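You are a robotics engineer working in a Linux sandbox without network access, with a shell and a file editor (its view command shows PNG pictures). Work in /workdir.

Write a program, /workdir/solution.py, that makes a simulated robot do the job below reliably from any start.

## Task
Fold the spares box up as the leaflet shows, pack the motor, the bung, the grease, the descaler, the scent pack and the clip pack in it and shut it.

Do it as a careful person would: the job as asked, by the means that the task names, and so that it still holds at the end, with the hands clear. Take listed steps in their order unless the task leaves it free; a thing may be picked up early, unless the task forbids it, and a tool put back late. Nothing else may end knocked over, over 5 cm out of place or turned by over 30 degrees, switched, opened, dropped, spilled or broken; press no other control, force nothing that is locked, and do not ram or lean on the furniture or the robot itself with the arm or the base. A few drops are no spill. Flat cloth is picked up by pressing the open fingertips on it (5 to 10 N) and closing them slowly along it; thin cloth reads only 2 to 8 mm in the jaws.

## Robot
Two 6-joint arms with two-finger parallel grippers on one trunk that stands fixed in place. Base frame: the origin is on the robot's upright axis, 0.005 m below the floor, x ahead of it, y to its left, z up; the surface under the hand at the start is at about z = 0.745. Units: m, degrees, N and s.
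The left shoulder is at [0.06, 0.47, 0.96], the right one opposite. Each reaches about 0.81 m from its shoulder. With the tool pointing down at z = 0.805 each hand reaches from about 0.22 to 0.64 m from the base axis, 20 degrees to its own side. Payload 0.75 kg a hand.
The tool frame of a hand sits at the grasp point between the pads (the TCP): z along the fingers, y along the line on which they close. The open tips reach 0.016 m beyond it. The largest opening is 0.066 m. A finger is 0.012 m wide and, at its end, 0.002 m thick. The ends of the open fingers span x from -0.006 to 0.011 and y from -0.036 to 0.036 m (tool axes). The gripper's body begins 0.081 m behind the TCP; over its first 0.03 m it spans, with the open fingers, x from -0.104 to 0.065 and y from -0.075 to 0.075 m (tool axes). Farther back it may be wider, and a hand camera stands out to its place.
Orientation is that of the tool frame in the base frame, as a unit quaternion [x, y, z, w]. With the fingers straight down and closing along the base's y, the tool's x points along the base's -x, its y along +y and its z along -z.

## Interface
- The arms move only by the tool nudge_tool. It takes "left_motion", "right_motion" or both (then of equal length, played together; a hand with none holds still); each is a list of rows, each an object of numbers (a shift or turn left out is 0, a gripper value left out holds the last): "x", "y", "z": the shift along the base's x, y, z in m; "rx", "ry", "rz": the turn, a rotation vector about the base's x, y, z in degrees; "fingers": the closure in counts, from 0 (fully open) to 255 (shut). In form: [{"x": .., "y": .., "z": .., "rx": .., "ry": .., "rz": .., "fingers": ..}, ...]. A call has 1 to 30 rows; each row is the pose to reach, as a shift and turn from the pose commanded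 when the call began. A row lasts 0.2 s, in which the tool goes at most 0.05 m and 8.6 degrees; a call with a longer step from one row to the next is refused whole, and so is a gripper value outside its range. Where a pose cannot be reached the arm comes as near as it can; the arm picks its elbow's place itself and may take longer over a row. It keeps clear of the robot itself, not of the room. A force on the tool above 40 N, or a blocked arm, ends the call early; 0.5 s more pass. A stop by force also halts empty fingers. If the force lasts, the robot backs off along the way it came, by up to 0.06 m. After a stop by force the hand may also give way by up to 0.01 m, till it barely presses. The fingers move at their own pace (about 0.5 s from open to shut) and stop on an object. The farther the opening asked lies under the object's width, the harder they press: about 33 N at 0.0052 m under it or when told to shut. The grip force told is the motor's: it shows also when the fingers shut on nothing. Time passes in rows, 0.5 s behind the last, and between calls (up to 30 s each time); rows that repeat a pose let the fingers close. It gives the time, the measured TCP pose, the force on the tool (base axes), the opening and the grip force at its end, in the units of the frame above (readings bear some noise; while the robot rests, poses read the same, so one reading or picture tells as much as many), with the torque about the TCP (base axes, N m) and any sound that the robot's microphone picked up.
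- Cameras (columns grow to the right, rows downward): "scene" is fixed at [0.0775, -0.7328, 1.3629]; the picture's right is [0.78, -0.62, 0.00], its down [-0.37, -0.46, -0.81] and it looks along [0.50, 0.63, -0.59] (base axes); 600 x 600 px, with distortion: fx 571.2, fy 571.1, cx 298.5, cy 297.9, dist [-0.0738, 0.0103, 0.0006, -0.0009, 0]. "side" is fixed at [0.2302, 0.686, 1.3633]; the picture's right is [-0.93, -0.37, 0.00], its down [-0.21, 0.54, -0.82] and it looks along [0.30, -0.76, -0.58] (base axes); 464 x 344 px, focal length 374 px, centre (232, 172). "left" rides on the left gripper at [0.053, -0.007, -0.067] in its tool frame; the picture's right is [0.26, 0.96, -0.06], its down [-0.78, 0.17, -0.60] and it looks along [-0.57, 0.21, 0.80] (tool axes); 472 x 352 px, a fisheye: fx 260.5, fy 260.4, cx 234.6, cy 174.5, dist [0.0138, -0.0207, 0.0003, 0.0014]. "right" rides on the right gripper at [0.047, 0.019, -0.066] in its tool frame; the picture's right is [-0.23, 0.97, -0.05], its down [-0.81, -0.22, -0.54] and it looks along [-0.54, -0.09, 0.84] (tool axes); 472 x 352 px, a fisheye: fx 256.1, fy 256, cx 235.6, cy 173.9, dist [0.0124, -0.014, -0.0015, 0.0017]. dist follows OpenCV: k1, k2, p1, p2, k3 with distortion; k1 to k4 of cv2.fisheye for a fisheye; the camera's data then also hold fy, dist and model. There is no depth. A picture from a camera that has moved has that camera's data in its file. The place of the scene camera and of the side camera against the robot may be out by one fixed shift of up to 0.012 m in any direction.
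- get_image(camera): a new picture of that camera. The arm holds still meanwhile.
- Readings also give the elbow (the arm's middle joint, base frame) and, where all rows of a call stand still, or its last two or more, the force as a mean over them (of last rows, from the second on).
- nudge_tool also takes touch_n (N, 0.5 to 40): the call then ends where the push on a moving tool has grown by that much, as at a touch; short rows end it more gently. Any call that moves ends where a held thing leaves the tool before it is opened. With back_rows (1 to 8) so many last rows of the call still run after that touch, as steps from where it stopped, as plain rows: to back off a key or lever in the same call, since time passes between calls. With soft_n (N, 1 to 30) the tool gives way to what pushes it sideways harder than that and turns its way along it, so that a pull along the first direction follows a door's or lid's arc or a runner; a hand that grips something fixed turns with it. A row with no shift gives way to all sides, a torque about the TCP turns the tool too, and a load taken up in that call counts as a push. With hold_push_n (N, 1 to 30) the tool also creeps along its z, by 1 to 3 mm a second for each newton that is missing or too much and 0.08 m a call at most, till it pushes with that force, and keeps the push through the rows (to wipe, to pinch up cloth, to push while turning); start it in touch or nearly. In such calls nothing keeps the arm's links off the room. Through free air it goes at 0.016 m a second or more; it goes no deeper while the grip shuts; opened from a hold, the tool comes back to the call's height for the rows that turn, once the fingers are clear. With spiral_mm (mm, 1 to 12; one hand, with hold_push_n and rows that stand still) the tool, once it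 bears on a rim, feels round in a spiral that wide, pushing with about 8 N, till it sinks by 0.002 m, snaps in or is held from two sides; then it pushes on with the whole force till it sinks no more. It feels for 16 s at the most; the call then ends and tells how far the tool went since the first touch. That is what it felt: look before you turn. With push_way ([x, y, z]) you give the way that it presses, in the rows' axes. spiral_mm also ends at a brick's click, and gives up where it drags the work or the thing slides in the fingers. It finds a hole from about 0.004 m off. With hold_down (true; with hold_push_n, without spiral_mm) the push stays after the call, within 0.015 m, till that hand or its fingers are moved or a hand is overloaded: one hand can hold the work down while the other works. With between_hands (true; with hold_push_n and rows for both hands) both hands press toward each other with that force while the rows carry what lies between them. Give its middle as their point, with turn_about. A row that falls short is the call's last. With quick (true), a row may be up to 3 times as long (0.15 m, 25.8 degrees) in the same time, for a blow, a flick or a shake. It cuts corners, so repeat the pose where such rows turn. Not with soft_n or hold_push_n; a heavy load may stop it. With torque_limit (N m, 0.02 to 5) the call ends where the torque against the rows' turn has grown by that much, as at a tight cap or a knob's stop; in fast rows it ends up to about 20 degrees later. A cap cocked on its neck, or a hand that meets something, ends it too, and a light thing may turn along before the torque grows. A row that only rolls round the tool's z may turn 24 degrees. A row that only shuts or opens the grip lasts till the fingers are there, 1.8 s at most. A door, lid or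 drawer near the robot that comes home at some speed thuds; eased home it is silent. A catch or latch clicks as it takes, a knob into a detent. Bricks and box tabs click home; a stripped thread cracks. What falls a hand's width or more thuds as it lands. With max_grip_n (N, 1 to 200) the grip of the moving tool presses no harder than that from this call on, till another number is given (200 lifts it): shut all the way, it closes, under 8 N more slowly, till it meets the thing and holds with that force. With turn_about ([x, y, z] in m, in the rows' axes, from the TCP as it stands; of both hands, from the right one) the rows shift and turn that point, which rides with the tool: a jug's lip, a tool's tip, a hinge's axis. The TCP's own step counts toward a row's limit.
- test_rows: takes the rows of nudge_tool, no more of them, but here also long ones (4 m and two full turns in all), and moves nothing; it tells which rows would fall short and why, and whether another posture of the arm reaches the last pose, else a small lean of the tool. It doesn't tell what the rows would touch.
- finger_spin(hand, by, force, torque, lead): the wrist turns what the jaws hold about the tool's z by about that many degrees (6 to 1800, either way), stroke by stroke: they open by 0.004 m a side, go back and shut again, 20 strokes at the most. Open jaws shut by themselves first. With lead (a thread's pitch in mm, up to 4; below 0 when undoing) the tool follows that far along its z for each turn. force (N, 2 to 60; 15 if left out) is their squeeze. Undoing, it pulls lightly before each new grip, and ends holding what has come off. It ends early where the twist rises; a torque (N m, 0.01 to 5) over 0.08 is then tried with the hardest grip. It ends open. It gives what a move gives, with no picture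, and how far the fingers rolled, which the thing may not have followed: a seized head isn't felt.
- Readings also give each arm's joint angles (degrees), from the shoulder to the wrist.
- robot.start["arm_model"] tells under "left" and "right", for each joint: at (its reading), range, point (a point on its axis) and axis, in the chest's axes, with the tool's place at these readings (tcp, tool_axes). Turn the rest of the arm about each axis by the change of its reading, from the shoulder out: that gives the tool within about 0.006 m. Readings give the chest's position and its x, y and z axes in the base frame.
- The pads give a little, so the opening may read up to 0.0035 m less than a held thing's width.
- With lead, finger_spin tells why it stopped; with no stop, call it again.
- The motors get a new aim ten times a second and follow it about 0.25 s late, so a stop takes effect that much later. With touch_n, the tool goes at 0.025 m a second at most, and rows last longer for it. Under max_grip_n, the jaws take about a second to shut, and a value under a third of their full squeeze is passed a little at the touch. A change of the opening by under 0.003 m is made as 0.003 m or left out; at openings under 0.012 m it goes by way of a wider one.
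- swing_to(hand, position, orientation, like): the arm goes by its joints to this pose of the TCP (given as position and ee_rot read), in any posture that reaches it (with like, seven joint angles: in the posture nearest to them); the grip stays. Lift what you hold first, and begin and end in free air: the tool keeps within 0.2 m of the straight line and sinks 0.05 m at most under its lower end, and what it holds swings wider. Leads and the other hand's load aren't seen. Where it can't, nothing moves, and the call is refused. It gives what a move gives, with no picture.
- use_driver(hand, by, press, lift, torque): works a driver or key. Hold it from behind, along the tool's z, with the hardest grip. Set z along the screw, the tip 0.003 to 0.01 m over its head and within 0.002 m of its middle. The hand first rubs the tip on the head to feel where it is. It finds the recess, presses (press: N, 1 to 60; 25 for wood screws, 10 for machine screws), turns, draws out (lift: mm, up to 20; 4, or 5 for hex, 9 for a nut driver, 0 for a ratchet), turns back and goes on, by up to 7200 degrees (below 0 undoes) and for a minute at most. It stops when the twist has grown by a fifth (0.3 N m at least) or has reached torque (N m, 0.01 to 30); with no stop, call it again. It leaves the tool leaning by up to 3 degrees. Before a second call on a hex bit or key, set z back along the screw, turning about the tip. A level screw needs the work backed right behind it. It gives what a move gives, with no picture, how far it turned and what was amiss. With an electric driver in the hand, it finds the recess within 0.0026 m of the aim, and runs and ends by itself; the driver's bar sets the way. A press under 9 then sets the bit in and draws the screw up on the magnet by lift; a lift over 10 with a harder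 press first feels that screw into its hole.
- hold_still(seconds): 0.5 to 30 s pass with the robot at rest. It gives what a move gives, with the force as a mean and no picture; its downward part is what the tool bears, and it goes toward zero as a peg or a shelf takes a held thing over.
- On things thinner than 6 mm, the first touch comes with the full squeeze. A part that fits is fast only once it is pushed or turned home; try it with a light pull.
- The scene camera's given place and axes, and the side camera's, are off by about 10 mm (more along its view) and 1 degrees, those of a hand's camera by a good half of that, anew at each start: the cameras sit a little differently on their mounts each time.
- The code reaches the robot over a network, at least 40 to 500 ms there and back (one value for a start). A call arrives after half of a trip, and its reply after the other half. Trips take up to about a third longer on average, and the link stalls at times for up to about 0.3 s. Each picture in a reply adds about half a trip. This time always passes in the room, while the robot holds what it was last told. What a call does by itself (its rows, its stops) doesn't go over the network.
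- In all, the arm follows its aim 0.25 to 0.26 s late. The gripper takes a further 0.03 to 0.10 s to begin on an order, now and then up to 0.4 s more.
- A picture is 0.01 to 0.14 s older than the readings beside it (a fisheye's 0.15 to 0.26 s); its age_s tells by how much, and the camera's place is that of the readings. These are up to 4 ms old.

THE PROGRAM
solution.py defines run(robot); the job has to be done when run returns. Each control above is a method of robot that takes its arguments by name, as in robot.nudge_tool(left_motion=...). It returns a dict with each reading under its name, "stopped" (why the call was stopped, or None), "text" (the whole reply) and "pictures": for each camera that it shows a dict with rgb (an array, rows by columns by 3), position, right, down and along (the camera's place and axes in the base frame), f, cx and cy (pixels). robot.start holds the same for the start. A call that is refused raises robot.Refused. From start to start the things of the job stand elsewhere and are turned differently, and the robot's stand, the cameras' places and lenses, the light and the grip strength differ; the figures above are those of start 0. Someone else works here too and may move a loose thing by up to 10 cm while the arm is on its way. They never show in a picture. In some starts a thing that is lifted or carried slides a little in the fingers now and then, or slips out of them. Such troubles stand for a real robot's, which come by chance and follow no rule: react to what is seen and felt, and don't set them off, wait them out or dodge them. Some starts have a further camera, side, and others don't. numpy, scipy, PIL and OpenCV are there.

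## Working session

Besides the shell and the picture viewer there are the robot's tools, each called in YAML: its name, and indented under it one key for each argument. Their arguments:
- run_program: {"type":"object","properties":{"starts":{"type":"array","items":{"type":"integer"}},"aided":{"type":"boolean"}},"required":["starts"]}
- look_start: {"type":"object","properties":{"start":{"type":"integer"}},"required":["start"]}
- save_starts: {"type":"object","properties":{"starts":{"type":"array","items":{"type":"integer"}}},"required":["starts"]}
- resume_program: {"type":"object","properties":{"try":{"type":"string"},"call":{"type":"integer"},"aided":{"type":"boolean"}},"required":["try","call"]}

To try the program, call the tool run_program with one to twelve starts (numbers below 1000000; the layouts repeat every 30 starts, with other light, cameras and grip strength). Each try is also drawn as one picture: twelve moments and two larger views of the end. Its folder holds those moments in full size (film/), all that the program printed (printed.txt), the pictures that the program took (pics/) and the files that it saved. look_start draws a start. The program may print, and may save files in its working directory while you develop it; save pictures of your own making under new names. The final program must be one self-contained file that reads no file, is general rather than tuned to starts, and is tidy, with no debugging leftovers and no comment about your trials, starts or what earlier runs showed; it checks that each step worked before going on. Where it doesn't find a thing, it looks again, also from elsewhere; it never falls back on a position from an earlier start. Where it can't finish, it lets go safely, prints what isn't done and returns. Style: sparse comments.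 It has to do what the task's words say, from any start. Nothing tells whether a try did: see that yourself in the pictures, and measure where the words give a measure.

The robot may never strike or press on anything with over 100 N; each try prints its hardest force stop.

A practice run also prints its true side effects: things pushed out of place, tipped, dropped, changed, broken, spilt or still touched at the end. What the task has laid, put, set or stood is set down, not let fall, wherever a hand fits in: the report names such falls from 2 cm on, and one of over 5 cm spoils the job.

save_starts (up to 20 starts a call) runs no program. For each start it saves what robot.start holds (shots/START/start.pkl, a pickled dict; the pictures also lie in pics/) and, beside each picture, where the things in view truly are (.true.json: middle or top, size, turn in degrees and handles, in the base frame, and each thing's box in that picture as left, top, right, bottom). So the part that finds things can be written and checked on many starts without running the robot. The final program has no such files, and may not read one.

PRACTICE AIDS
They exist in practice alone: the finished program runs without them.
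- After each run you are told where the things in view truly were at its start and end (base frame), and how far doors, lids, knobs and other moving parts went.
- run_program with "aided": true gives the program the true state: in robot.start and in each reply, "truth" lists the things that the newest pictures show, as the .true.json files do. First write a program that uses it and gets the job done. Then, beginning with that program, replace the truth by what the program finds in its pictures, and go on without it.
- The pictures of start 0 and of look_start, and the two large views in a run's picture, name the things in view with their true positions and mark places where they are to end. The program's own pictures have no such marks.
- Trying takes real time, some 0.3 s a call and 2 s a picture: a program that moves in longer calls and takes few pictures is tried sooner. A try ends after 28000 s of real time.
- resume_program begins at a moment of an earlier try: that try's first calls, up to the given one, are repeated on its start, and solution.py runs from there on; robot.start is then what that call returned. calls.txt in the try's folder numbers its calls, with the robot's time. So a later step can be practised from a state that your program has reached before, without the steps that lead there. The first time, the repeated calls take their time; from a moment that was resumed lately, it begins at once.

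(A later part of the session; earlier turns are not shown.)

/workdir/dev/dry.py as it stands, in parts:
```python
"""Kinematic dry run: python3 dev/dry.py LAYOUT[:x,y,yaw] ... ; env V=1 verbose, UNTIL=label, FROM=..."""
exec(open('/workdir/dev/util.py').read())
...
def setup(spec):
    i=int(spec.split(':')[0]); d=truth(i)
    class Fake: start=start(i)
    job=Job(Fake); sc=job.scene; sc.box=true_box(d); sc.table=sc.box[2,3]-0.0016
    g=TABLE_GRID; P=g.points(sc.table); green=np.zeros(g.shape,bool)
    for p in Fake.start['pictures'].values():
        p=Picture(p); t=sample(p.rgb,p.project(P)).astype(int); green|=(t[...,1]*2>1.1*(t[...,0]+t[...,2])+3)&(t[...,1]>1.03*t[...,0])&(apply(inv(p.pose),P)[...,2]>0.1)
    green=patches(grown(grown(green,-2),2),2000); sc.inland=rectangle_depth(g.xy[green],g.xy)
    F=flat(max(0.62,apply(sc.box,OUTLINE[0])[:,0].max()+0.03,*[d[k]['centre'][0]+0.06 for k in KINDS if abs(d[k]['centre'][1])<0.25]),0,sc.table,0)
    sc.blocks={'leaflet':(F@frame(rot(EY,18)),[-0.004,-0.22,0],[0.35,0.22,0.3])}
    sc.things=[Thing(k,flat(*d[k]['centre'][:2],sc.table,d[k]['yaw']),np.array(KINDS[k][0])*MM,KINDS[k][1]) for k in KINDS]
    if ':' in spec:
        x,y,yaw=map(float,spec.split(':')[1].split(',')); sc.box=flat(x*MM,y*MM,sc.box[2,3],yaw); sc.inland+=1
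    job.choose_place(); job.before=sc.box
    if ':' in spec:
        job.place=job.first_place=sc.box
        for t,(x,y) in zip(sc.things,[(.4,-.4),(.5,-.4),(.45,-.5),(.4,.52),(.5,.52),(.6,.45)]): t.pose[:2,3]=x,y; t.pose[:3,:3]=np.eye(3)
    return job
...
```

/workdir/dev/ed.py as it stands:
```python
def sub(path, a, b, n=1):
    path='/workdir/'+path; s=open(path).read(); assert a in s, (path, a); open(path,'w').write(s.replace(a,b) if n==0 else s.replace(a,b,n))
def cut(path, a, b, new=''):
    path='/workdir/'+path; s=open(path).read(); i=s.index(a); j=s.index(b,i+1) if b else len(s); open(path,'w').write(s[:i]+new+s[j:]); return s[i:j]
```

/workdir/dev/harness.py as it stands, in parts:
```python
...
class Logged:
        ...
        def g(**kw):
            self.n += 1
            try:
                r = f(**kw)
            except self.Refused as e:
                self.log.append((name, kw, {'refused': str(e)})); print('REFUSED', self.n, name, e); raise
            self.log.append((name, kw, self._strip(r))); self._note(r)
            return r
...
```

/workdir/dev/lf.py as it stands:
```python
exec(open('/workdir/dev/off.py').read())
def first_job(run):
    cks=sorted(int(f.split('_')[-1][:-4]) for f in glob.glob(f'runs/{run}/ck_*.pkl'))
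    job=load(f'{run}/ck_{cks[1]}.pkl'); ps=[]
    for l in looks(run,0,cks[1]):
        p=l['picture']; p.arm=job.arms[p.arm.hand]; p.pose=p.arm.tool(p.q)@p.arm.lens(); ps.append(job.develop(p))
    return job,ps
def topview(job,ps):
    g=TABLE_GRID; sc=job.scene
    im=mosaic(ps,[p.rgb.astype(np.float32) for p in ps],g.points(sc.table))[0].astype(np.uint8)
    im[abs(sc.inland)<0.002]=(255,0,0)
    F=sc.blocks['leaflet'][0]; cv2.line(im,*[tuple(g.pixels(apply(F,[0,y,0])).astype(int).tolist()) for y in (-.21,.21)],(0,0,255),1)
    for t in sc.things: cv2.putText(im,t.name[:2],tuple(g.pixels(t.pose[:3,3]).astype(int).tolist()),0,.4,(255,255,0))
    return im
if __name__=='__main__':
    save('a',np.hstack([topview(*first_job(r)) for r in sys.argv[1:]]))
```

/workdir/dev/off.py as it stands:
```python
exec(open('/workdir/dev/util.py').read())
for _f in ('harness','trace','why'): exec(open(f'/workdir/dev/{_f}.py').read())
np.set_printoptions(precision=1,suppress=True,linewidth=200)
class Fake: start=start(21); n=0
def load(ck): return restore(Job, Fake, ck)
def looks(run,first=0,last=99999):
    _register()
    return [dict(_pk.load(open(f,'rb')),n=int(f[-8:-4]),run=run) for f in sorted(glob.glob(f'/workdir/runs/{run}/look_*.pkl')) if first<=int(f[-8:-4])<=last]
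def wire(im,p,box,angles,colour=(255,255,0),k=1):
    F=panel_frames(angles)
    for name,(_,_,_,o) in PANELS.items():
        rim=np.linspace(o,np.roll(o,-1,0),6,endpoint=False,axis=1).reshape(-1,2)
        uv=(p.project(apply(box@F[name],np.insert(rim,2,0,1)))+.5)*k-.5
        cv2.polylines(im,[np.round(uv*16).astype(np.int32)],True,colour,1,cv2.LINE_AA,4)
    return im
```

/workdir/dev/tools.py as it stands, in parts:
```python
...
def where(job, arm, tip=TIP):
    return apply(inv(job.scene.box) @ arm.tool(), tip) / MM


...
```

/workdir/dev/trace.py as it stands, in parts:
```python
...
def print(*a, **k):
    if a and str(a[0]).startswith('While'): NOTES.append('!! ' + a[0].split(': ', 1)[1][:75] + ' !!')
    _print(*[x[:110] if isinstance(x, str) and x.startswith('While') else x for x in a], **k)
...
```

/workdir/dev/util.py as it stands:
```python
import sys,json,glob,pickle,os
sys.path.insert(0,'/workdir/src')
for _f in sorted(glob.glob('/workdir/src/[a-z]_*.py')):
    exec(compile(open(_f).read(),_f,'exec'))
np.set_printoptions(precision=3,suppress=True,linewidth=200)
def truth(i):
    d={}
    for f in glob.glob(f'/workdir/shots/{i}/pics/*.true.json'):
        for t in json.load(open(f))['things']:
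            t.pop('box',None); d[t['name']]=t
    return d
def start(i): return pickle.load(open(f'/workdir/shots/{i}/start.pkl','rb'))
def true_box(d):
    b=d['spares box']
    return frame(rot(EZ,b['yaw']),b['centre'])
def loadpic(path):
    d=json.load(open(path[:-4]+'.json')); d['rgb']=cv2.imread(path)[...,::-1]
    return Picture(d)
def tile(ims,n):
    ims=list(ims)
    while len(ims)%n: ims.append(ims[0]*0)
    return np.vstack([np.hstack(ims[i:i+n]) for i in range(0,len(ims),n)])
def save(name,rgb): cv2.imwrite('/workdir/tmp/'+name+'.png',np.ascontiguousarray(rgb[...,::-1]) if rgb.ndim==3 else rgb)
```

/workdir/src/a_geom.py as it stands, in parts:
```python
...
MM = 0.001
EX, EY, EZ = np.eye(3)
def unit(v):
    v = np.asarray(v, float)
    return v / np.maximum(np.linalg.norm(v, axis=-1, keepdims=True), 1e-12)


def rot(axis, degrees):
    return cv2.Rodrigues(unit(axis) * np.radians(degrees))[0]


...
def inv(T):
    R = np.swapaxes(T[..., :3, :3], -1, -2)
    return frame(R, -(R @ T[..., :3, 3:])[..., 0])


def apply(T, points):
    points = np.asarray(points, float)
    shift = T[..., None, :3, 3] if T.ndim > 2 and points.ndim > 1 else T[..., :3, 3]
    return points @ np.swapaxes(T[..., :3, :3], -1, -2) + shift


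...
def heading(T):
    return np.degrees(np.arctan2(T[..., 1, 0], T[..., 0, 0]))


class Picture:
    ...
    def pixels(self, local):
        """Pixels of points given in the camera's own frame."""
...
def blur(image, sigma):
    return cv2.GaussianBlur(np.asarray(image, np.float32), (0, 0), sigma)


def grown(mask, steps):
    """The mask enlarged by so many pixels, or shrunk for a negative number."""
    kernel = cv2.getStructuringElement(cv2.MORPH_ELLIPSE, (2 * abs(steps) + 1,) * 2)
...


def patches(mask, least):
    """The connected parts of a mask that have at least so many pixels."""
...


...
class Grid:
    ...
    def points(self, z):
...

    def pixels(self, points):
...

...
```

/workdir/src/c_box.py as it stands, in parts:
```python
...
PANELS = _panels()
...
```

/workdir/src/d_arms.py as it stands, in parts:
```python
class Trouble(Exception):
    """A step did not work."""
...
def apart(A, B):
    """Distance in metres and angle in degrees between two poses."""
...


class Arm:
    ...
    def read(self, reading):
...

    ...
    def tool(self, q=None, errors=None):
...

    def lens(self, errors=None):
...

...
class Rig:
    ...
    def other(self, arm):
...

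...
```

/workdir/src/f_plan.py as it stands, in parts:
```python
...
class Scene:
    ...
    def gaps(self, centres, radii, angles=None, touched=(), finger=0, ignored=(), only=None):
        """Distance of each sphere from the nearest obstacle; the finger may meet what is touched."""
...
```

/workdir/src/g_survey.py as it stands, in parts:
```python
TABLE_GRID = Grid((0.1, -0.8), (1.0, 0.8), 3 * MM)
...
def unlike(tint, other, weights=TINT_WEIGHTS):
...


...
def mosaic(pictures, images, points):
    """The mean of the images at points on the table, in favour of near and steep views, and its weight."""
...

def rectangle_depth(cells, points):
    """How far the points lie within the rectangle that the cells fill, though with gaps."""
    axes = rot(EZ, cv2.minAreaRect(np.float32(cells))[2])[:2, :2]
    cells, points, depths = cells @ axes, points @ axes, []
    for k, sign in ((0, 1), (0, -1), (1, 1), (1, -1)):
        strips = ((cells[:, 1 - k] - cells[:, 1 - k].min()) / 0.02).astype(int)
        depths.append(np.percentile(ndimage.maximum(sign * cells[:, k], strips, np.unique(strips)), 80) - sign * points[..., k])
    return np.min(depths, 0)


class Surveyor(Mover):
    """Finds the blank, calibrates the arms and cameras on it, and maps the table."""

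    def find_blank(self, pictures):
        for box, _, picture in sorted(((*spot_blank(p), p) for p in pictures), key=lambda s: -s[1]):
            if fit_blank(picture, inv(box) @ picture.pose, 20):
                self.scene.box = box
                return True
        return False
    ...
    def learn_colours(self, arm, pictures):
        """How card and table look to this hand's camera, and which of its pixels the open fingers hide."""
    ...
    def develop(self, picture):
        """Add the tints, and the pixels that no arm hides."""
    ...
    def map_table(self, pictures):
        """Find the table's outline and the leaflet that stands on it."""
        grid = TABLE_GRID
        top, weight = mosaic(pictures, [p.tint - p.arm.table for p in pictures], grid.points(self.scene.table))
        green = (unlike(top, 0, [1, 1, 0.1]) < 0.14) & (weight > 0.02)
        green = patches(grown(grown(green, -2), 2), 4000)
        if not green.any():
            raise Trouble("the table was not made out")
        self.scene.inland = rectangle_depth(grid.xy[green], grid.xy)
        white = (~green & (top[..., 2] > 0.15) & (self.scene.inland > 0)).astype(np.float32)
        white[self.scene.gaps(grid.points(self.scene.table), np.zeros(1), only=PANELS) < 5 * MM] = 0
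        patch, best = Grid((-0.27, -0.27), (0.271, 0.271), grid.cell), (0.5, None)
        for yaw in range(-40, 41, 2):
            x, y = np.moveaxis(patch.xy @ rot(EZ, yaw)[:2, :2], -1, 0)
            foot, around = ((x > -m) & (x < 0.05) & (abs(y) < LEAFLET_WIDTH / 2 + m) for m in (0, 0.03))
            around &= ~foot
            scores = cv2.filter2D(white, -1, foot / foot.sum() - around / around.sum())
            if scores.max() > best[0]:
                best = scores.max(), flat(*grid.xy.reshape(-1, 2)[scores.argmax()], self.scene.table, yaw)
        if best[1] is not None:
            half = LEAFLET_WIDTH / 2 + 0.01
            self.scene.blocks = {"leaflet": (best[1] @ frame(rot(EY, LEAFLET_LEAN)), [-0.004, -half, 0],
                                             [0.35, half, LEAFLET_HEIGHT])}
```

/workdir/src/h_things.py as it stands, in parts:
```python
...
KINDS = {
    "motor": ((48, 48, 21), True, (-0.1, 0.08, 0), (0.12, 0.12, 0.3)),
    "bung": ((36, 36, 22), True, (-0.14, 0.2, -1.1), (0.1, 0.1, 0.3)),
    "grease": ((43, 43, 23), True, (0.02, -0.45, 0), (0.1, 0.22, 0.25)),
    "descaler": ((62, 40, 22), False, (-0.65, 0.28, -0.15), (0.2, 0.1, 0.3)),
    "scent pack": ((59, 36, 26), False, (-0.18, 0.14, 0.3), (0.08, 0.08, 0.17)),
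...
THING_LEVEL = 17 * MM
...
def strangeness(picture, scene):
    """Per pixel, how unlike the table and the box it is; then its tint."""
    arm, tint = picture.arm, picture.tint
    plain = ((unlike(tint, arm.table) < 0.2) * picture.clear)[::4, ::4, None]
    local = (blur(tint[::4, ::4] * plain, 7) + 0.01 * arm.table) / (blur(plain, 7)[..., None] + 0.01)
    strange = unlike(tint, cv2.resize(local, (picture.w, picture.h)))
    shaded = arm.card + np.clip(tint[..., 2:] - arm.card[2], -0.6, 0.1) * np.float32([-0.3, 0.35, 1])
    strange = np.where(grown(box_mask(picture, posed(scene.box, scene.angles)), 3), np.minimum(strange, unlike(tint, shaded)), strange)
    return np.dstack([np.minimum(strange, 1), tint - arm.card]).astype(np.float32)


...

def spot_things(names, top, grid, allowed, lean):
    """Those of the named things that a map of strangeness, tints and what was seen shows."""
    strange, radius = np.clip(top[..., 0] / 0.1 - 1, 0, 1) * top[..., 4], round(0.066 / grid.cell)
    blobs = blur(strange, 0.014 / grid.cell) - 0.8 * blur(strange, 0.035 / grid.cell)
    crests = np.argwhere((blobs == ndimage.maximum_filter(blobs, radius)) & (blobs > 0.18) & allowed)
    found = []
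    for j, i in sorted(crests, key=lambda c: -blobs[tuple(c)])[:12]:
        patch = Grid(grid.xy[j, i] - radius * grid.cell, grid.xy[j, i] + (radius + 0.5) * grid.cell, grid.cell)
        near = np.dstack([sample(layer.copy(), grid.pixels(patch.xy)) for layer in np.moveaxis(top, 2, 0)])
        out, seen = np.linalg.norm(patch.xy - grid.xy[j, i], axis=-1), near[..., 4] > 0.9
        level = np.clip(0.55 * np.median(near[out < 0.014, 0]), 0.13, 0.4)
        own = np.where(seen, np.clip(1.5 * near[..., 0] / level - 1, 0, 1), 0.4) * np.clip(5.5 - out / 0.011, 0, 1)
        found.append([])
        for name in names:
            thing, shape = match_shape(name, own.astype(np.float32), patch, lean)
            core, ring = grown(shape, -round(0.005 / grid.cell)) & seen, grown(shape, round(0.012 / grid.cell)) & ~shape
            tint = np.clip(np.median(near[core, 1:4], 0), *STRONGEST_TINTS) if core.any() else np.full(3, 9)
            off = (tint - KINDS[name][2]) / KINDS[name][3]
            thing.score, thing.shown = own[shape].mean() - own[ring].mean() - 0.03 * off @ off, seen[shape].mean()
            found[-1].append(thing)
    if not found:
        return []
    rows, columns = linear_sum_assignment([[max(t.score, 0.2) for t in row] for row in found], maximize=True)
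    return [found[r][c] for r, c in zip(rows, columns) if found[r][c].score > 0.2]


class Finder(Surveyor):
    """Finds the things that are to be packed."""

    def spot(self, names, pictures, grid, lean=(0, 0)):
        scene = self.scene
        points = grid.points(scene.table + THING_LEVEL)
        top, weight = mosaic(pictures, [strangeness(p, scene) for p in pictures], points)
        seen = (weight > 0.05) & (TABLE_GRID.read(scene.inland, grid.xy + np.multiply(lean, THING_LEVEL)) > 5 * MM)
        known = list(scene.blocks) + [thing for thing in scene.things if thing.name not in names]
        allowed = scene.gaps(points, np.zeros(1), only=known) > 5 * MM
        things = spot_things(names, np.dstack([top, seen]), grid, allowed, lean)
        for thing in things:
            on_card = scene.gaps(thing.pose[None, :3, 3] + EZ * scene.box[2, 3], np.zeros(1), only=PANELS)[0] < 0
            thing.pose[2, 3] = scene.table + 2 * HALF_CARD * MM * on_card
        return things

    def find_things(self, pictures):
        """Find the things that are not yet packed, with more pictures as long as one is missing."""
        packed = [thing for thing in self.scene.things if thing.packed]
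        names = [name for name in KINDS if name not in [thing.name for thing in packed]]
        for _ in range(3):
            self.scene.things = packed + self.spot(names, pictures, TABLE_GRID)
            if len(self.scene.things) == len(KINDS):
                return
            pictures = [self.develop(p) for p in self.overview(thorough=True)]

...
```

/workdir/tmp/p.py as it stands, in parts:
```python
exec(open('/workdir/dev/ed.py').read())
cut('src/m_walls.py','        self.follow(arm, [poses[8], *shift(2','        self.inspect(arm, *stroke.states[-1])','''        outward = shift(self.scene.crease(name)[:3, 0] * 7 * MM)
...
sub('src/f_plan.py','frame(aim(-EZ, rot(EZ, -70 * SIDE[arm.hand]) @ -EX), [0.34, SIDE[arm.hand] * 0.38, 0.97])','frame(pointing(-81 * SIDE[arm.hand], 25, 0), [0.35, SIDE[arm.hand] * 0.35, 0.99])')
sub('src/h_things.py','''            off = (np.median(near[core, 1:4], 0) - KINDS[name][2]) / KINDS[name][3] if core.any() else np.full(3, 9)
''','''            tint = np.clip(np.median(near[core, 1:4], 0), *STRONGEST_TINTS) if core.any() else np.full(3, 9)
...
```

View /workdir/tmp/a.png

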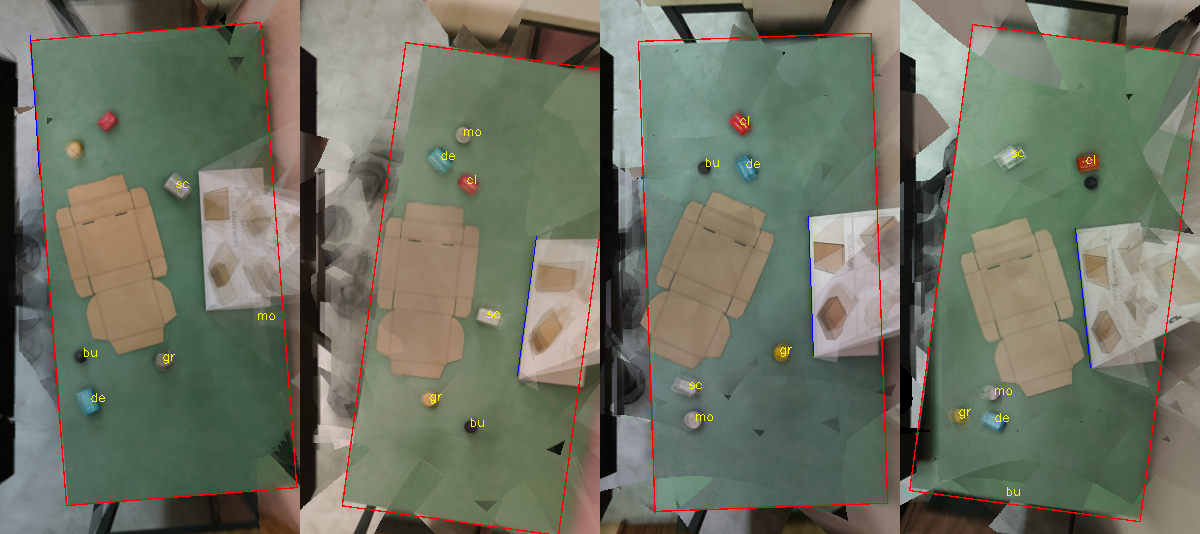

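```bash
cd /workdir && export OMP_NUM_THREADS=1 && mkdir -p dev/old && mv dev/an[0-9]*.py dev/e[0-9]*.py dev/old/ && cat > tmp/t.py <<'E'
__name__='x'
exec(open('/workdir/dev/lf.py').read())
job,ps=first_job('068_start36'); g=TABLE_GRID
print({h:(a.card.round(2).tolist(),a.table.round(2).tolist()) for h,a in job.arms.items()},len(ps))
top,w=mosaic(ps[:28],[p.tint-p.arm.table for p in ps[:28]],g.points(job.scene.table))
a=[np.dstack([np.clip(128+top[...,k]*s,0,255)]*3).astype(np.uint8) for k,s in enumerate((400,400,150))]
a.append(np.dstack([(unlike(top,0,[1,1,.1])<.14)*255]*3).astype(np.uint8))
b=np.hstack([cv2.resize(p.rgb,(200,150),interpolation=cv2.INTER_AREA) for p in ps[22:28]])
save('a',np.vstack([np.hstack(a),b]))
E
python3 tmp/t.py
```

```text
{'left': ([0.12999999523162842, -0.23999999463558197, 4.880000114440918], [-0.3199999928474426, -0.18000000715255737, 4.579999923706055]), 'right': ([0.23999999463558197, -0.2800000011920929, 4.900000095367432], [-0.2800000011920929, -0.25999999046325684, 4.579999923706055])} 52
```

View /workdir/tmp/a.png

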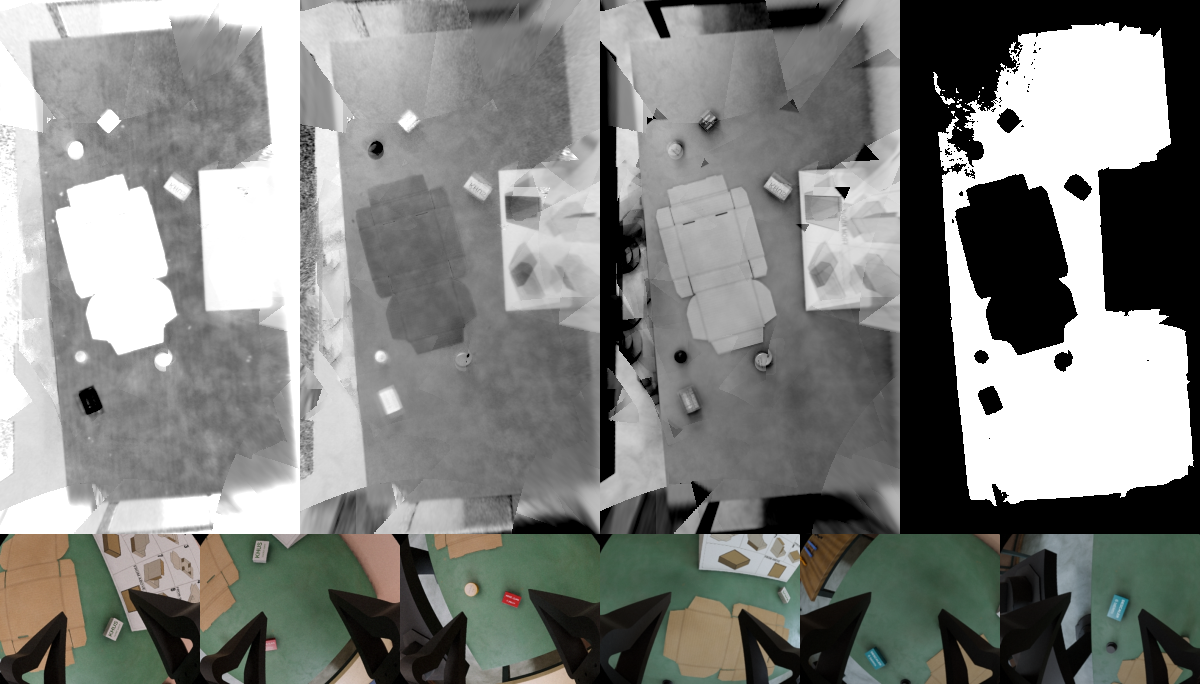

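```bash
cd /workdir && cat dev/th.py | cut -c1-220; ls -d runs/*/look_000* | cut -d/ -f2 | sort -u | tr '\n' ' '; ls runs/068_start36 | grep -v 'ck_\|look_'; head -c 400 runs/068_start36/printed.txt; ls runs/068_start36/pics | head -5
```

```text
exec(open('/workdir/dev/tdata.py').read())
ims=[]
for a in sys.argv[1:]:
    run,ns=a.split(':')
    for l in dataset([run]):
        if str(l['n']) in ns.split(','):
            job=job_of(l); sc=job.scene; s=Sight(job.develop(l['picture']),sc); names=tuple(l['names'])
            ims+=[np.uint8(np.dstack([s.votes*127+128]*3))]
            print(l['n'],'true rate %.0f'%s.rate(l['box'],l['angles']), s.rate_places(l['box'],l['angles'],l['box'][None],0.004))
            for share in (1,.65,.3,0):
                guess={**sc.angles,**{n:share*sc.angles[n] for n in names}}
                P=find_place([s],sc.box,guess,0.03); D=inv(l['box'])@P
                print('  ',share,D[:2,3]/MM,'%.1f'%heading(D),s.rate_places(P,guess,P[None],0.004),'%.0f'%s.rate(P,guess))
save('a',tile(ims,3))
053_start1 053_start16 053_start2 053_start25 053_start5 053_start7 054_start14 054_start5 055_start21 055_start7 060_start0 060_start2 061_start11 061_start16 062_start11 062_start16 066_start11 066_start2 067_start31 067_start37 067_start42 067_start47 067_start53 067_start55 068_start33 068_start34 068_start35 068_start36 068_start38 068_start39 068_start40 068_start43 calls.txt
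film
film.png
log.pkl
pics
printed.txt
solution.py
trace.txt
While making room: the descaler is not where it was
While lifting the sides: there is no room for the hand
While lifting the sides: there is no room for the hand
While lifting the sides: there is no room for the hand
While lifting the sides: there is no room for the hand
While lifting the sides: there is no room for the hand
While lifting the sides: there is no room for the hand
While lifting the 000_left.json
000_left.png
000_right.json
000_right.png
000_scene.json
```

```bash
cd /workdir && export OMP_NUM_THREADS=1 && cat > tmp/t.py <<'E'
exec(open('/workdir/dev/util.py').read())
for i in (6,13):
    d=truth(i); print({k[:3]:d[k]['centre'][:2] for k in KINDS})
E
python3 tmp/t.py; ls shots | tr '\n' ' '; ls runs | cut -c1-3 | uniq -c | awk '$1>3' | tr '\n' ' '
```

```text
{'mot': [0.591, 0.278], 'bun': [0.345, 0.268], 'gre': [0.329, -0.358], 'des': [0.372, 0.404], 'sce': [0.627, -0.24], 'cli': [0.424, -0.437]}
{'mot': [0.377, 0.382], 'bun': [0.668, -0.252], 'gre': [0.276, 0.447], 'des': [0.381, 0.464], 'sce': [0.427, -0.332], 'cli': [0.655, -0.312]}
0 1 10 11 12 13 14 15 16 17 18 19 2 20 21 22 23 24 25 26 27 28 29 3 4 5 6 7 8 9       6 053       6 067       8 068 
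```

```bash
cd /workdir && export OMP_NUM_THREADS=1 && cat > dev/sv.py <<'E'
"""Survey benchmark: python3 dev/sv.py PART NPARTS [spot]"""
_main=__name__=='__main__'; __name__='x'
exec(open('/workdir/dev/lf.py').read())
RUNS=sorted({f.split('/')[1] for f in glob.glob('runs/*/look_000*')})
def surveyed(run):
    cks=sorted(int(f.split('_')[-1][:-4]) for f in glob.glob(f'runs/{run}/ck_*.pkl') if f.split('_')[-1][:-4].isdigit())
    n=[c for c in cks if c>40][0]; job=load(f'{run}/ck_{n}.pkl'); ps=[]
    for l in looks(run,0,n)[:28]:
        p=l['picture']; p.arm=job.arms[p.arm.hand]; p.pose=p.arm.tool(p.q)@p.arm.lens(); ps.append(p)
    for arm in job.arms.values(): job.learn_colours(arm,[p for p in ps if p.arm is arm])
    return job,[job.develop(p) for p in ps]
if _main:
  for run in RUNS[int(sys.argv[1])::int(sys.argv[2])]:
    try: job,ps=surveyed(run)
    except Exception as e: continue
    sc=job.scene; sc.things=[]; job.map_table(ps); d=truth(int(run.split('start')[1])%30); g=TABLE_GRID
    edge=[g.xy[0,np.argmax(sc.inland[int(g.pixels([0,y])[1])]>0),0]/MM for y in (-.3,.3)]
    F=sc.blocks['leaflet'][0]; out='%s edge %.0f yaw %.1f leaf %.0f %.0f %.0f gap %.0f'%(run[2:].replace('start',''),np.mean(edge),np.degrees(np.arctan2(edge[0]-edge[1],600)),*F[:2,3]/MM,heading(F),g.read(sc.inland,F[:3,3]-.2*unit(F[:3,0]*[1,1,0]))/MM+200)
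    if len(sys.argv)>3:
        found={t.name:t for t in job.spot(list(KINDS),ps,g)}; G=sc.box@inv(true_box(d))
        for k in KINDS:
            e=k in found and np.linalg.norm((found[k].pose[:3,3]-apply(G,d[k]['centre']))[:2])
            if k not in found or e>.02 or found[k].score<.45: out+=' %s:'%k[:3]+('%.0f/%.2f'%(e/MM,found[k].score) if k in found else 'MISS')
    print(out,flush=True)
E
(python3 dev/sv.py 0 2 s & python3 dev/sv.py 1 2 s; wait) | sort -t_ -k2 -n
```

```text
0_0 edge 285 yaw -6.0 leaf 649 -65 -6 gap 372
0_2 edge 250 yaw 8.0 leaf 721 46 4 gap 474
6_2 edge 250 yaw 8.0 leaf 721 46 4 gap 473
4_5 edge 241 yaw -2.3 leaf 730 58 -2 gap 487
5_7 edge 261 yaw 12.1 leaf 694 61 8 gap 439
1_11 edge 238 yaw -3.4 leaf 706 70 -12 gap 467
2_11 edge 240 yaw -3.7 leaf 706 70 -12 gap 466
6_11 edge 237 yaw -3.7 leaf 706 70 -12 gap 467
4_14 edge 226 yaw 5.7 leaf 622 13 6 gap 398
1_16 edge 193 yaw 0.6 leaf 619 -11 4 gap 427
2_16 edge 193 yaw 0.6 leaf 619 -5 4 gap 427
5_21 edge 274 yaw 0.0 leaf 688 70 -2 gap 416
7_31 edge 184 yaw -7.4 leaf 604 -50 -8 gap 425
8_33 edge 265 yaw -5.1 leaf 745 13 0 gap 477
8_34 edge 325 yaw 8.0 leaf 781 118 8 gap 469
8_35 edge 240 yaw -2.0 leaf 733 58 -2 gap 492
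8_36 edge 244 yaw -4.6 leaf 205 -485 -4 gap 95 gre:MISS cli:MISS
7_37 edge 268 yaw 13.5 leaf 694 64 8 gap 432
8_38 edge 205 yaw 1.1 leaf 682 133 4 gap 479
8_39 edge 222 yaw -5.4 leaf 691 190 -8 gap 451
8_40 edge 256 yaw -4.0 leaf 640 70 -6 gap 381
7_42 edge 192 yaw 8.3 leaf 655 -2 10 gap 459
8_43 edge 220 yaw 8.0 leaf 649 94 -6 gap 446 bun:972/0.21
7_47 edge 259 yaw 6.8 leaf 694 -32 20 gap 434
7_53 edge 174 yaw 0.3 leaf 832 -548 -10 gap 439
7_55 edge 258 yaw 9.9 leaf 697 25 4 gap 439
```

```bash
cd /workdir && export OMP_NUM_THREADS=1 && python3 - <<'E'
exec(open('dev/ed.py').read())
cut('src/g_survey.py','def rectangle_depth','class Surveyor','''def background(tint, tone, usable, sigma):
    """The table's tint at each pixel, followed outward from where it is like that tone."""
    for limit in (0.2, 0.1, 0.1, 0.1):
        plain = ((unlike(tint, tone) < limit) * usable)[..., None]
        tone = (blur(tint * plain, sigma) + 0.01 * tone) / (blur(plain, sigma)[..., None] + 0.01)
    return tone


def rectangle_depth(grid, level, core):
    """How far each cell lies within the rectangle round the core at whose sides the level falls most."""
    slopes = np.nan_to_num(np.dstack(np.gradient(level)[::-1]))
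    steep = np.linalg.norm(slopes, axis=-1) > 0.03
    cells, slopes, core = grid.xy[steep], slopes[steep], grid.xy[core][::20]

    def side(yaw):
        way = rot(EZ, yaw)[:2, 0]
        places = np.percentile(core @ way, 3) + np.arange(-0.2, 0.02, grid.cell)
        rise = ndimage.gaussian_filter1d(np.histogram(cells @ way, places, weights=slopes @ way)[0], 1)
        return rise.max(), way, places[rise.argmax()] + grid.cell / 2

    sides = max(([side(yaw + k * 90) for k in range(4)] for yaw in np.arange(-45, 45, 0.5)), key=lambda s: sum(r for r, _, _ in s))
    return np.min([grid.xy @ way - place for _, way, place in sides], 0)


''')
cut('src/g_survey.py','        green = (unlike(top','        patch, best','''        seen = weight > 0.02
        green = patches(grown(grown((unlike(top, 0, [1, 0.6, 0.1]) < 0.13) & seen, -2), 2), 4000)
        if not green.any():
            raise Trouble("the table was not made out")
        level = np.clip(1 - unlike(top, 0, [1, 0.6, 0.2]) / 0.35, 0, 1)
        self.scene.inland = rectangle_depth(grid, np.where(seen, level, np.nan), green)
        white = np.float32(np.clip(top[..., 0] / 0.15 - 0.3, 0, 1) * (top[..., 2] > 0) * (self.scene.inland > 0.02))
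        white[self.scene.gaps(grid.points(self.scene.table), np.zeros(1), only=PANELS) < 5 * MM] = 0
''')
cut('src/h_things.py','    plain = ((unlike','    shaded =','''    local = background(tint[::4, ::4], arm.table, picture.clear[::4, ::4], 7)
    strange = unlike(tint, cv2.resize(local, (picture.w, picture.h)))
''')
E
time (python3 dev/sv.py 0 2 s & python3 dev/sv.py 1 2 s; wait) | sort -t_ -k2 -n
```

```text
0_0 edge 288 yaw -6.6 leaf 649 -65 -6 gap 368
0_2 edge 256 yaw 8.0 leaf 721 46 4 gap 468
6_2 edge 256 yaw 8.0 leaf 721 49 4 gap 468
4_5 edge 240 yaw -2.0 leaf 730 58 -2 gap 487
5_7 edge 267 yaw 13.8 leaf 694 64 8 gap 433
1_11 edge 240 yaw -3.7 leaf 706 70 -12 gap 465
2_11 edge 240 yaw -3.7 leaf 706 70 -12 gap 466
6_11 edge 240 yaw -3.7 leaf 706 70 -12 gap 466
4_14 edge 226 yaw 5.7 leaf 622 19 6 gap 399
1_16 edge 190 yaw 0.6 leaf 619 -5 4 gap 430
2_16 edge 190 yaw 0.6 leaf 619 -5 4 gap 430
5_21 edge 150 yaw -0.9 leaf 163 -443 0 gap 159 gre:MISS cli:MISS
7_31 edge 178 yaw -7.4 leaf 607 -50 -8 gap 433
8_33 edge 270 yaw -6.0 leaf 745 16 0 gap 472
8_34 edge 351 yaw 9.9 leaf 781 121 8 gap 447
8_35 edge 240 yaw -2.0 leaf 730 61 -2 gap 487
8_36 edge 244 yaw -4.6 leaf 706 -80 -2 gap 467
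7_37 edge 268 yaw 14.0 leaf 694 64 8 gap 433
8_38 edge 205 yaw 1.1 leaf 682 133 4 gap 479
8_39 edge 225 yaw -6.0 leaf 691 190 -8 gap 446
8_40 edge 265 yaw -4.6 leaf 640 70 -6 gap 370
7_42 edge 195 yaw 8.3 leaf 655 -2 10 gap 457
8_43 edge 220 yaw 8.0 leaf 652 94 -6 gap 450 bun:972/0.28
7_47 edge 262 yaw 6.8 leaf 694 -32 20 gap 431
7_53 edge 115 yaw -2.9 leaf 613 -140 -20 gap 555
7_55 edge 258 yaw 12.1 leaf 697 25 4 gap 437
real	0m53.568s
user	1m44.877s
sys	0m0.855s
```

```bash
cd /workdir && export OMP_NUM_THREADS=1 && cat > tmp/t.py <<'E'
__name__='x'
exec(open('/workdir/dev/sv.py').read())
ims=[]
for run in sys.argv[1:]:
    job,ps=surveyed(run); job.scene.things=[]; job.map_table(ps); g=TABLE_GRID
    job.scene.things=job.spot(list(KINDS),ps,g)
    top,w=mosaic(ps,[p.tint-p.arm.table for p in ps],g.points(job.scene.table))
    ims+=[topview(job,ps),np.uint8(np.clip(128+top[...,[0,2,1]]*[400,100,400],0,255)*(w>.02)[...,None])]
    print(run,[a.table.round(2) for a in job.arms.values()])
save('a',np.hstack(ims))
E
python3 tmp/t.py 055_start21 067_start53 068_start43
```

```text
055_start21 [array([-0.3, -0.2,  4.8], dtype=float32), array([-0.2, -0.2,  5.1], dtype=float32)]
067_start53 [array([-0.1, -0.2,  4.8], dtype=float32), array([-0.3, -0.1,  4.9], dtype=float32)]
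068_start43 [array([-0.2, -0.2,  4.6], dtype=float32), array([-0.3, -0.3,  4.7], dtype=float32)]
```

View /workdir/tmp/a.png

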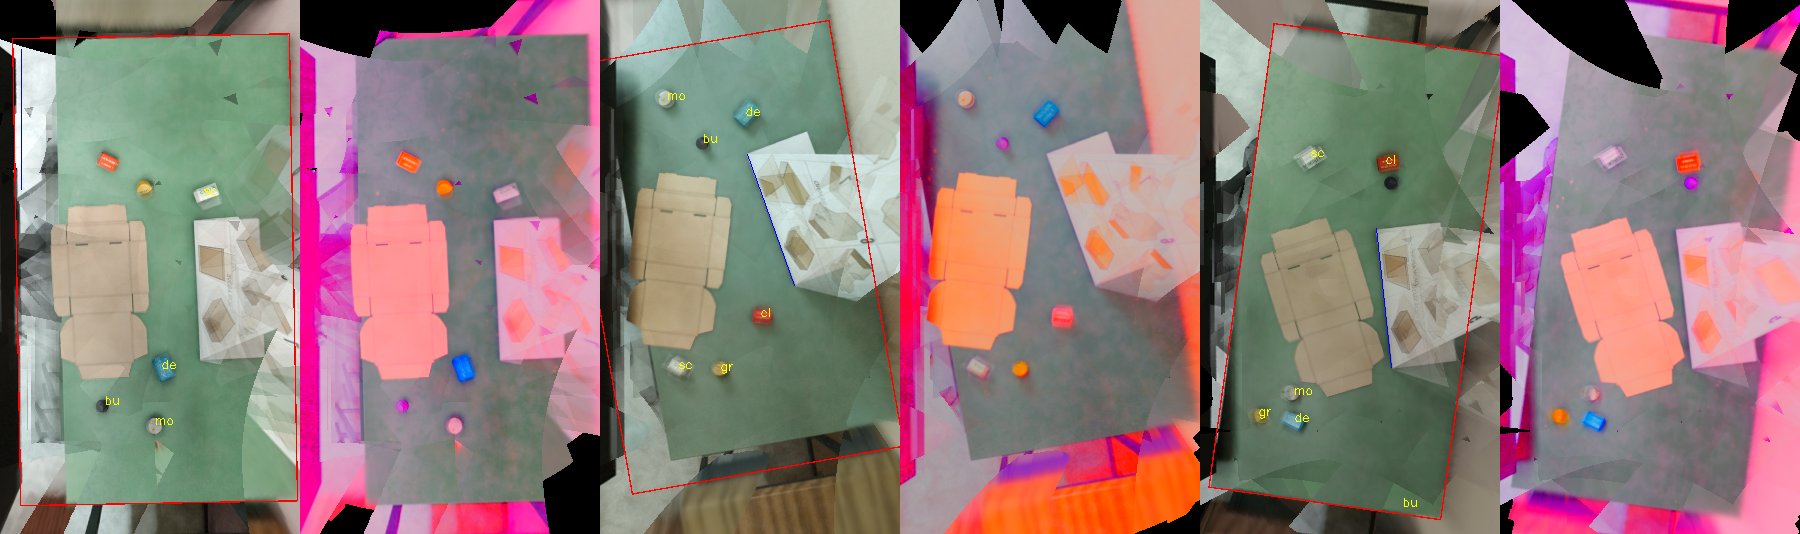

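```bash
cd /workdir && export OMP_NUM_THREADS=1 && python3 - <<'E'
exec(open('dev/ed.py').read())
sub('src/g_survey.py','steep = np.linalg.norm(slopes, axis=-1) > 0.03','steep = (np.linalg.norm(slopes, axis=-1) > 0.03) & grown(core, 4)')
cut('src/g_survey.py','        seen = weight > 0.02','        green =','''        seen = (weight > 0.02) & (self.scene.gaps(grid.points(self.scene.table), np.zeros(1), only=PANELS) > 6 * MM)
''')
cut('src/g_survey.py','        white = np','        patch, best','''        white = np.float32(np.clip(top[..., 0] / 0.15 - 0.3, 0, 1) * (seen & (top[..., 2] > 0) & (self.scene.inland > 0.02)))
        beyond = grid.xy[..., 0] > self.scene.box[0, 3]
''')
sub('src/g_survey.py','around / around.sum())','around / around.sum()) * beyond')
sub('src/h_things.py','ndimage.maximum_filter(blobs, radius)','ndimage.maximum_filter(blobs, 0.04 // grid.cell)')
sub('src/h_things.py','''    return [found[r][c] for r, c in zip(rows, columns) if found[r][c].score > 0.2]''','''    things = [found[r][c] for r, c in zip(rows, columns) if found[r][c].score > 0.2]
    return [t for t in things if not any(apart(t.pose, other.pose)[0] < 0.025 and other.score > t.score for other in things)]''')
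sub('src/h_things.py','''            if len(self.scene.things) == len(KINDS):''','''            if sum(thing.packed or thing.score > 0.35 for thing in self.scene.things) == len(KINDS):''')
sub('dev/dry.py','sc.inland=rectangle_depth(g.xy[green],g.xy)','sc.inland=rectangle_depth(g,blur(green,1),green)')
E
time (python3 dev/sv.py 0 2 s & python3 dev/sv.py 1 2 s; wait) | sort -t_ -k2 -n
```

```text
0_0 edge 288 yaw -6.6 leaf 649 -65 -6 gap 369
0_2 edge 256 yaw 8.0 leaf 721 46 4 gap 468
6_2 edge 256 yaw 8.0 leaf 721 49 4 gap 468
4_5 edge 243 yaw -2.0 leaf 730 58 -2 gap 486
5_7 edge 267 yaw 13.8 leaf 694 64 8 gap 434
1_11 edge 241 yaw -3.4 leaf 706 70 -12 gap 465
2_11 edge 241 yaw -3.4 leaf 706 70 -12 gap 464
6_11 edge 240 yaw -3.7 leaf 706 70 -12 gap 465
4_14 edge 228 yaw 5.4 leaf 622 19 6 gap 398
1_16 edge 190 yaw 0.6 leaf 619 -5 4 gap 429
2_16 edge 190 yaw 0.6 leaf 619 -5 4 gap 429
5_21 edge 282 yaw -1.4 leaf 688 70 -2 gap 404
7_31 edge 183 yaw -7.1 leaf 607 -50 -8 gap 429
8_33 edge 270 yaw -6.0 leaf 745 16 0 gap 472
8_34 edge 351 yaw 9.9 leaf 781 121 8 gap 448
8_35 edge 243 yaw -2.0 leaf 730 61 -2 gap 486
8_36 edge 244 yaw -4.6 leaf 706 -80 -2 gap 466
7_37 edge 268 yaw 14.0 leaf 694 64 8 gap 432
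8_38 edge 204 yaw 0.9 leaf 682 133 4 gap 481
8_39 edge 225 yaw -6.0 leaf 691 190 -8 gap 446
8_40 edge 265 yaw -4.6 leaf 640 70 -6 gap 371
7_42 edge 193 yaw 8.0 leaf 655 -2 10 gap 458
8_43 edge 220 yaw 7.4 leaf 652 94 -6 gap 448 bun:969/0.30
7_47 edge 259 yaw 6.8 leaf 694 -32 20 gap 433
7_53 edge 100 yaw 0.0 leaf 613 -140 -20 gap 591
7_55 edge 258 yaw 12.1 leaf 697 25 4 gap 437
real	0m56.663s
user	1m48.353s
sys	0m0.933s
```

```bash
cd /workdir && export OMP_NUM_THREADS=1 && cp tmp/t.py dev/sv2.py && python3 dev/sv2.py 067_start53 068_start34 && cat > tmp/t.py <<'E'
__name__='x'
exec(open('/workdir/dev/sv.py').read())
job,ps=surveyed('068_start43'); job.scene.things=[]; job.map_table(ps)
src=open('src/h_things.py').read(); src=src[src.index('def spot_things'):src.index('class Finder')].replace("            found[-1].append(thing)","            found[-1].append(thing)\n            if name=='bung': print(grid.xy[j,i]/MM,thing.pose[:2,3]/MM,'%.2f %.2f %.2f'%(thing.score,own[shape].mean(),own[ring].mean()),tint*100)")
exec(src)
job.spot(list(KINDS),ps,TABLE_GRID)
E
python3 tmp/t.py
```

```text
067_start53 [array([-0.1, -0.2,  4.8], dtype=float32), array([-0.3, -0.1,  4.9], dtype=float32)]
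068_start34 [array([-0.1, -0.2,  4.8], dtype=float32), array([-0.2, -0.3,  4.7], dtype=float32)]
[277. 445.] [274. 445.] -1.03 1.00 0.34 [  1.5 -44.6  -5.4]
[ 430. -332.] [ 436. -341.] -0.18 0.96 0.49 [-11.2  15.1  28.1]
[ 655. -311.] [ 655. -311.] -3.92 1.00 0.72 [ 85.  -43.  -63.1]
[382. 463.] [376. 460.] -0.47 1.00 0.75 [-36.6  23.2  19.5]
[178. 550.] [175. 547.] -0.26 1.00 0.75 [ -14.6  -21.  -120. ]
[379. 382.] [376. 382.] 0.17 1.00 0.27 [-4.   7.2 11.1]
[262. 655.] [262. 655.] 0.26 1.00 0.59 [ -26.8    2.3 -120. ]
[421. 676.] [421. 679.] 0.28 0.90 0.43 [ -10.4   -5.1 -120. ]
[676. 709.] [706. 715.] 0.30 0.97 0.48 [  0.9   1.9 -84.9]
[763. 721.] [766. 724.] -0.07 0.97 0.63 [ -2.2   8.3 -11.2]
[724. 715.] [730. 718.] 0.05 0.97 0.62 [ -0.1   5.4 -36.2]
[ 925. -200.] [ 925. -191.] 0.08 0.96 0.49 [ -2.2   6.8 -15.6]
```

View /workdir/tmp/a.png

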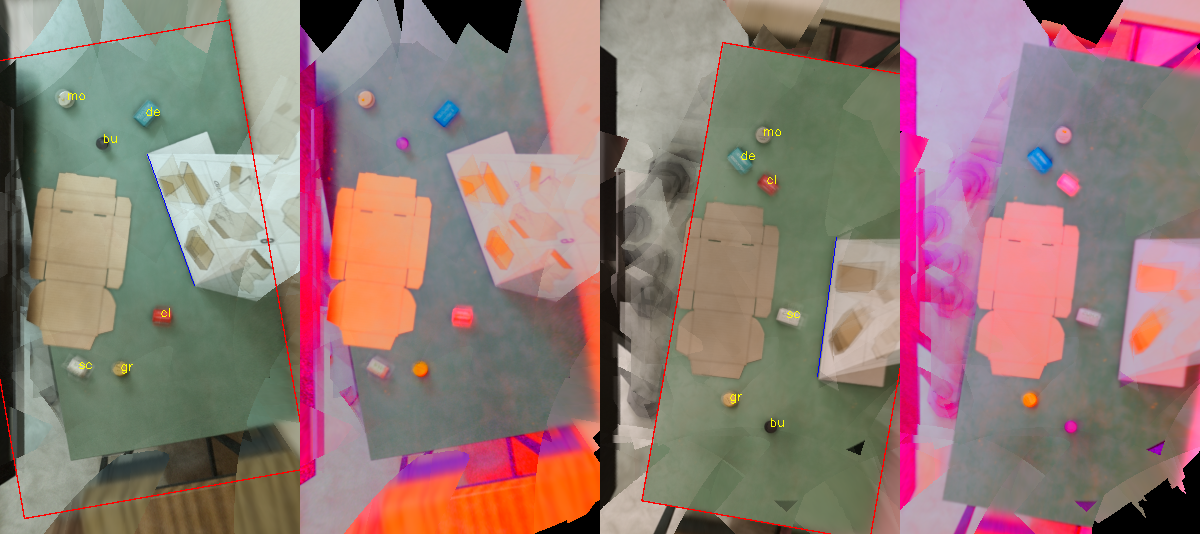

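```bash
cd /workdir && export OMP_NUM_THREADS=1 && cat > tmp/t.py <<'E'
__name__='x'
exec(open('/workdir/dev/sv.py').read())
job,ps=surveyed('068_start43'); job.scene.things=[]; job.map_table(ps)
_s=spot_things
def spot_things(names,top,grid,allowed,lean):
    strange=np.clip(top[..., 0] / 0.1 - 1, 0, 1) * top[..., 4]
    blobs = blur(strange, 0.014 / grid.cell) - 0.8 * blur(strange, 0.035 / grid.cell)
    print(grid.read(blobs,np.linspace([.655,-.312],[.671,-.237],11))*100)
    save('a',np.dstack([np.uint8(np.clip(np.hstack([top[...,0]*500,strange*255,blobs*400]),0,255))]*3)); return []
job.spot(list(KINDS),ps,TABLE_GRID)
for run in RUNS[-16:]:
    j=load(sorted(glob.glob(f'runs/{run}/ck_???.pkl'))[0][5:]); print(run[-2:],*['%.2f'%(a.card-a.table)[0] for a in j.arms.values()],end=' | ')
E
python3 tmp/t.py
```

```text
[59.2 57.3 51.4 45.5 39.8 38.5 43.3 46.5 48.7 42.9 30.2]
11 0.37 0.32 | t2 0.37 0.32 | 31 0.33 0.37 | 37 0.43 0.53 | 42 0.33 0.31 | 47 0.34 0.36 | 53 0.26 0.30 | 55 0.41 0.50 | 33 0.35 0.37 | 34 0.25 0.29 | 35 0.35 0.36 | 36 0.44 0.52 | 38 0.41 0.43 | 39 0.41 0.34 | 40 0.29 0.33 | 43 0.29 0.36 | 
```

View /workdir/tmp/a.png

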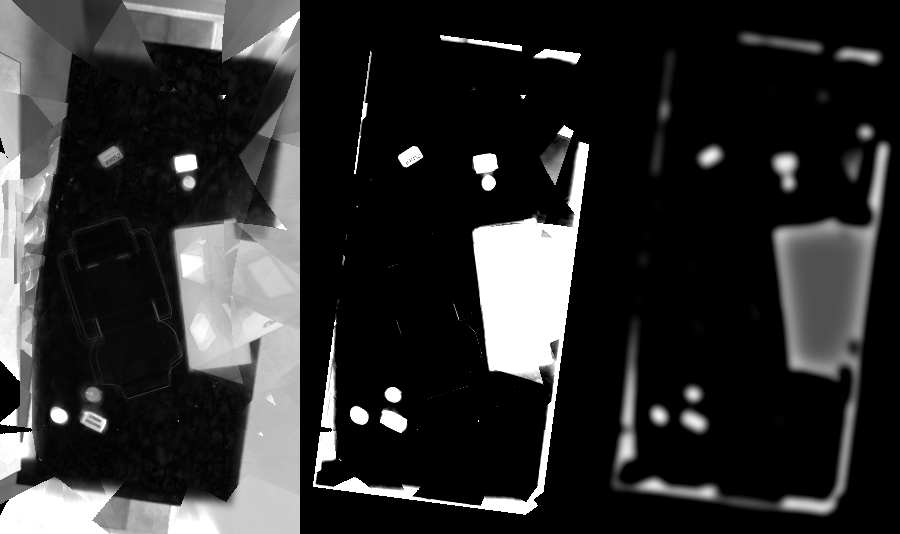

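```bash
cd /workdir && export OMP_NUM_THREADS=1 && python3 - <<'E'
exec(open('dev/ed.py').read())
sub('src/h_things.py','''        seen = (weight > 0.05) & (TABLE_GRID.read(scene.inland, grid.xy + np.multiply(lean, THING_LEVEL)) > 5 * MM)
''','''        inland = TABLE_GRID.read(scene.inland, grid.xy + np.multiply(lean, THING_LEVEL))
        seen = (weight > 0.05) & (inland > 5 * MM)
''')
sub('src/h_things.py','allowed = scene.gaps(points, np.zeros(1), only=known) > 5 * MM','allowed = (scene.gaps(points, np.zeros(1), only=known) > 5 * MM) & (inland > 0.025)')
sub('src/h_things.py','[:12]:','[:20]:')
sub('src/g_survey.py','''        top, weight = mosaic(pictures, [p.tint - p.arm.table for p in pictures], grid.points(self.scene.table))
''','''        gains = {arm: np.float32([0.4 / (arm.card - arm.table)[0]] * 2 + [1]) for arm in self.arms.values()}
        top, weight = mosaic(pictures, [(p.tint - p.arm.table) * gains[p.arm] for p in pictures], grid.points(self.scene.table))
''')
sub('src/g_survey.py','(unlike(top, 0, [1, 0.6, 0.1]) < 0.13)','(unlike(top, 0, [1, 0.7, 0.1]) < 0.11)')
sub('dev/sv.py',"        for k in KINDS:","        out+=' min %.0f'%(min(g.read(sc.inland,apply(G,d[k]['centre'])) for k in KINDS)/MM)\n        for k in KINDS:")
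E
time (python3 dev/sv.py 0 2 s & python3 dev/sv.py 1 2 s; wait) | sort -t_ -k2 -n | sed 's/ gap [0-9]*//'
```

```text
0_0 edge 288 yaw -6.6 leaf 649 -65 -6 min 113
0_2 edge 256 yaw 8.0 leaf 721 46 4 min 192
6_2 edge 256 yaw 8.0 leaf 721 46 4 min 193
4_5 edge 240 yaw -2.0 leaf 730 58 -2 min 110
5_7 edge 268 yaw 14.0 leaf 694 64 8 min 52
1_11 edge 238 yaw -3.4 leaf 706 70 -12 min 46
2_11 edge 241 yaw -3.4 leaf 706 70 -12 min 45
6_11 edge 241 yaw -3.4 leaf 706 70 -12 min 45
4_14 edge 228 yaw 5.4 leaf 622 16 6 min 105
1_16 edge 190 yaw 1.1 leaf 619 -5 4 min 103
2_16 edge 192 yaw 0.3 leaf 619 -5 4 min 104
5_21 edge 282 yaw -1.4 leaf 688 70 -2 min 115
7_31 edge 178 yaw -7.4 leaf 604 -53 -8 min 78
8_33 edge 270 yaw -5.4 leaf 745 16 0 min 113
8_34 edge 349 yaw 10.2 leaf 781 118 8 min 114
8_35 edge 243 yaw -2.0 leaf 730 61 -2 min 107
8_36 edge 244 yaw -4.6 leaf 706 -80 -2 min 72
7_37 edge 268 yaw 14.0 leaf 694 64 8 min 53
8_38 edge 205 yaw 1.1 leaf 682 133 4 min 85
8_39 edge 225 yaw -6.0 leaf 691 190 -8 min 152
8_40 edge 265 yaw -4.6 leaf 640 70 -6 min 118
7_42 edge 193 yaw 8.0 leaf 655 -2 10 min 130
8_43 edge 220 yaw 7.4 leaf 649 94 -6 min 117
7_47 edge 261 yaw 7.1 leaf 694 -32 20 min 165
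7_53 edge 207 yaw -9.9 leaf 610 -143 -20 min 70
7_55 edge 256 yaw 11.9 leaf 697 28 4 min 108
real	0m51.536s
user	1m39.952s
sys	0m1.139s
```

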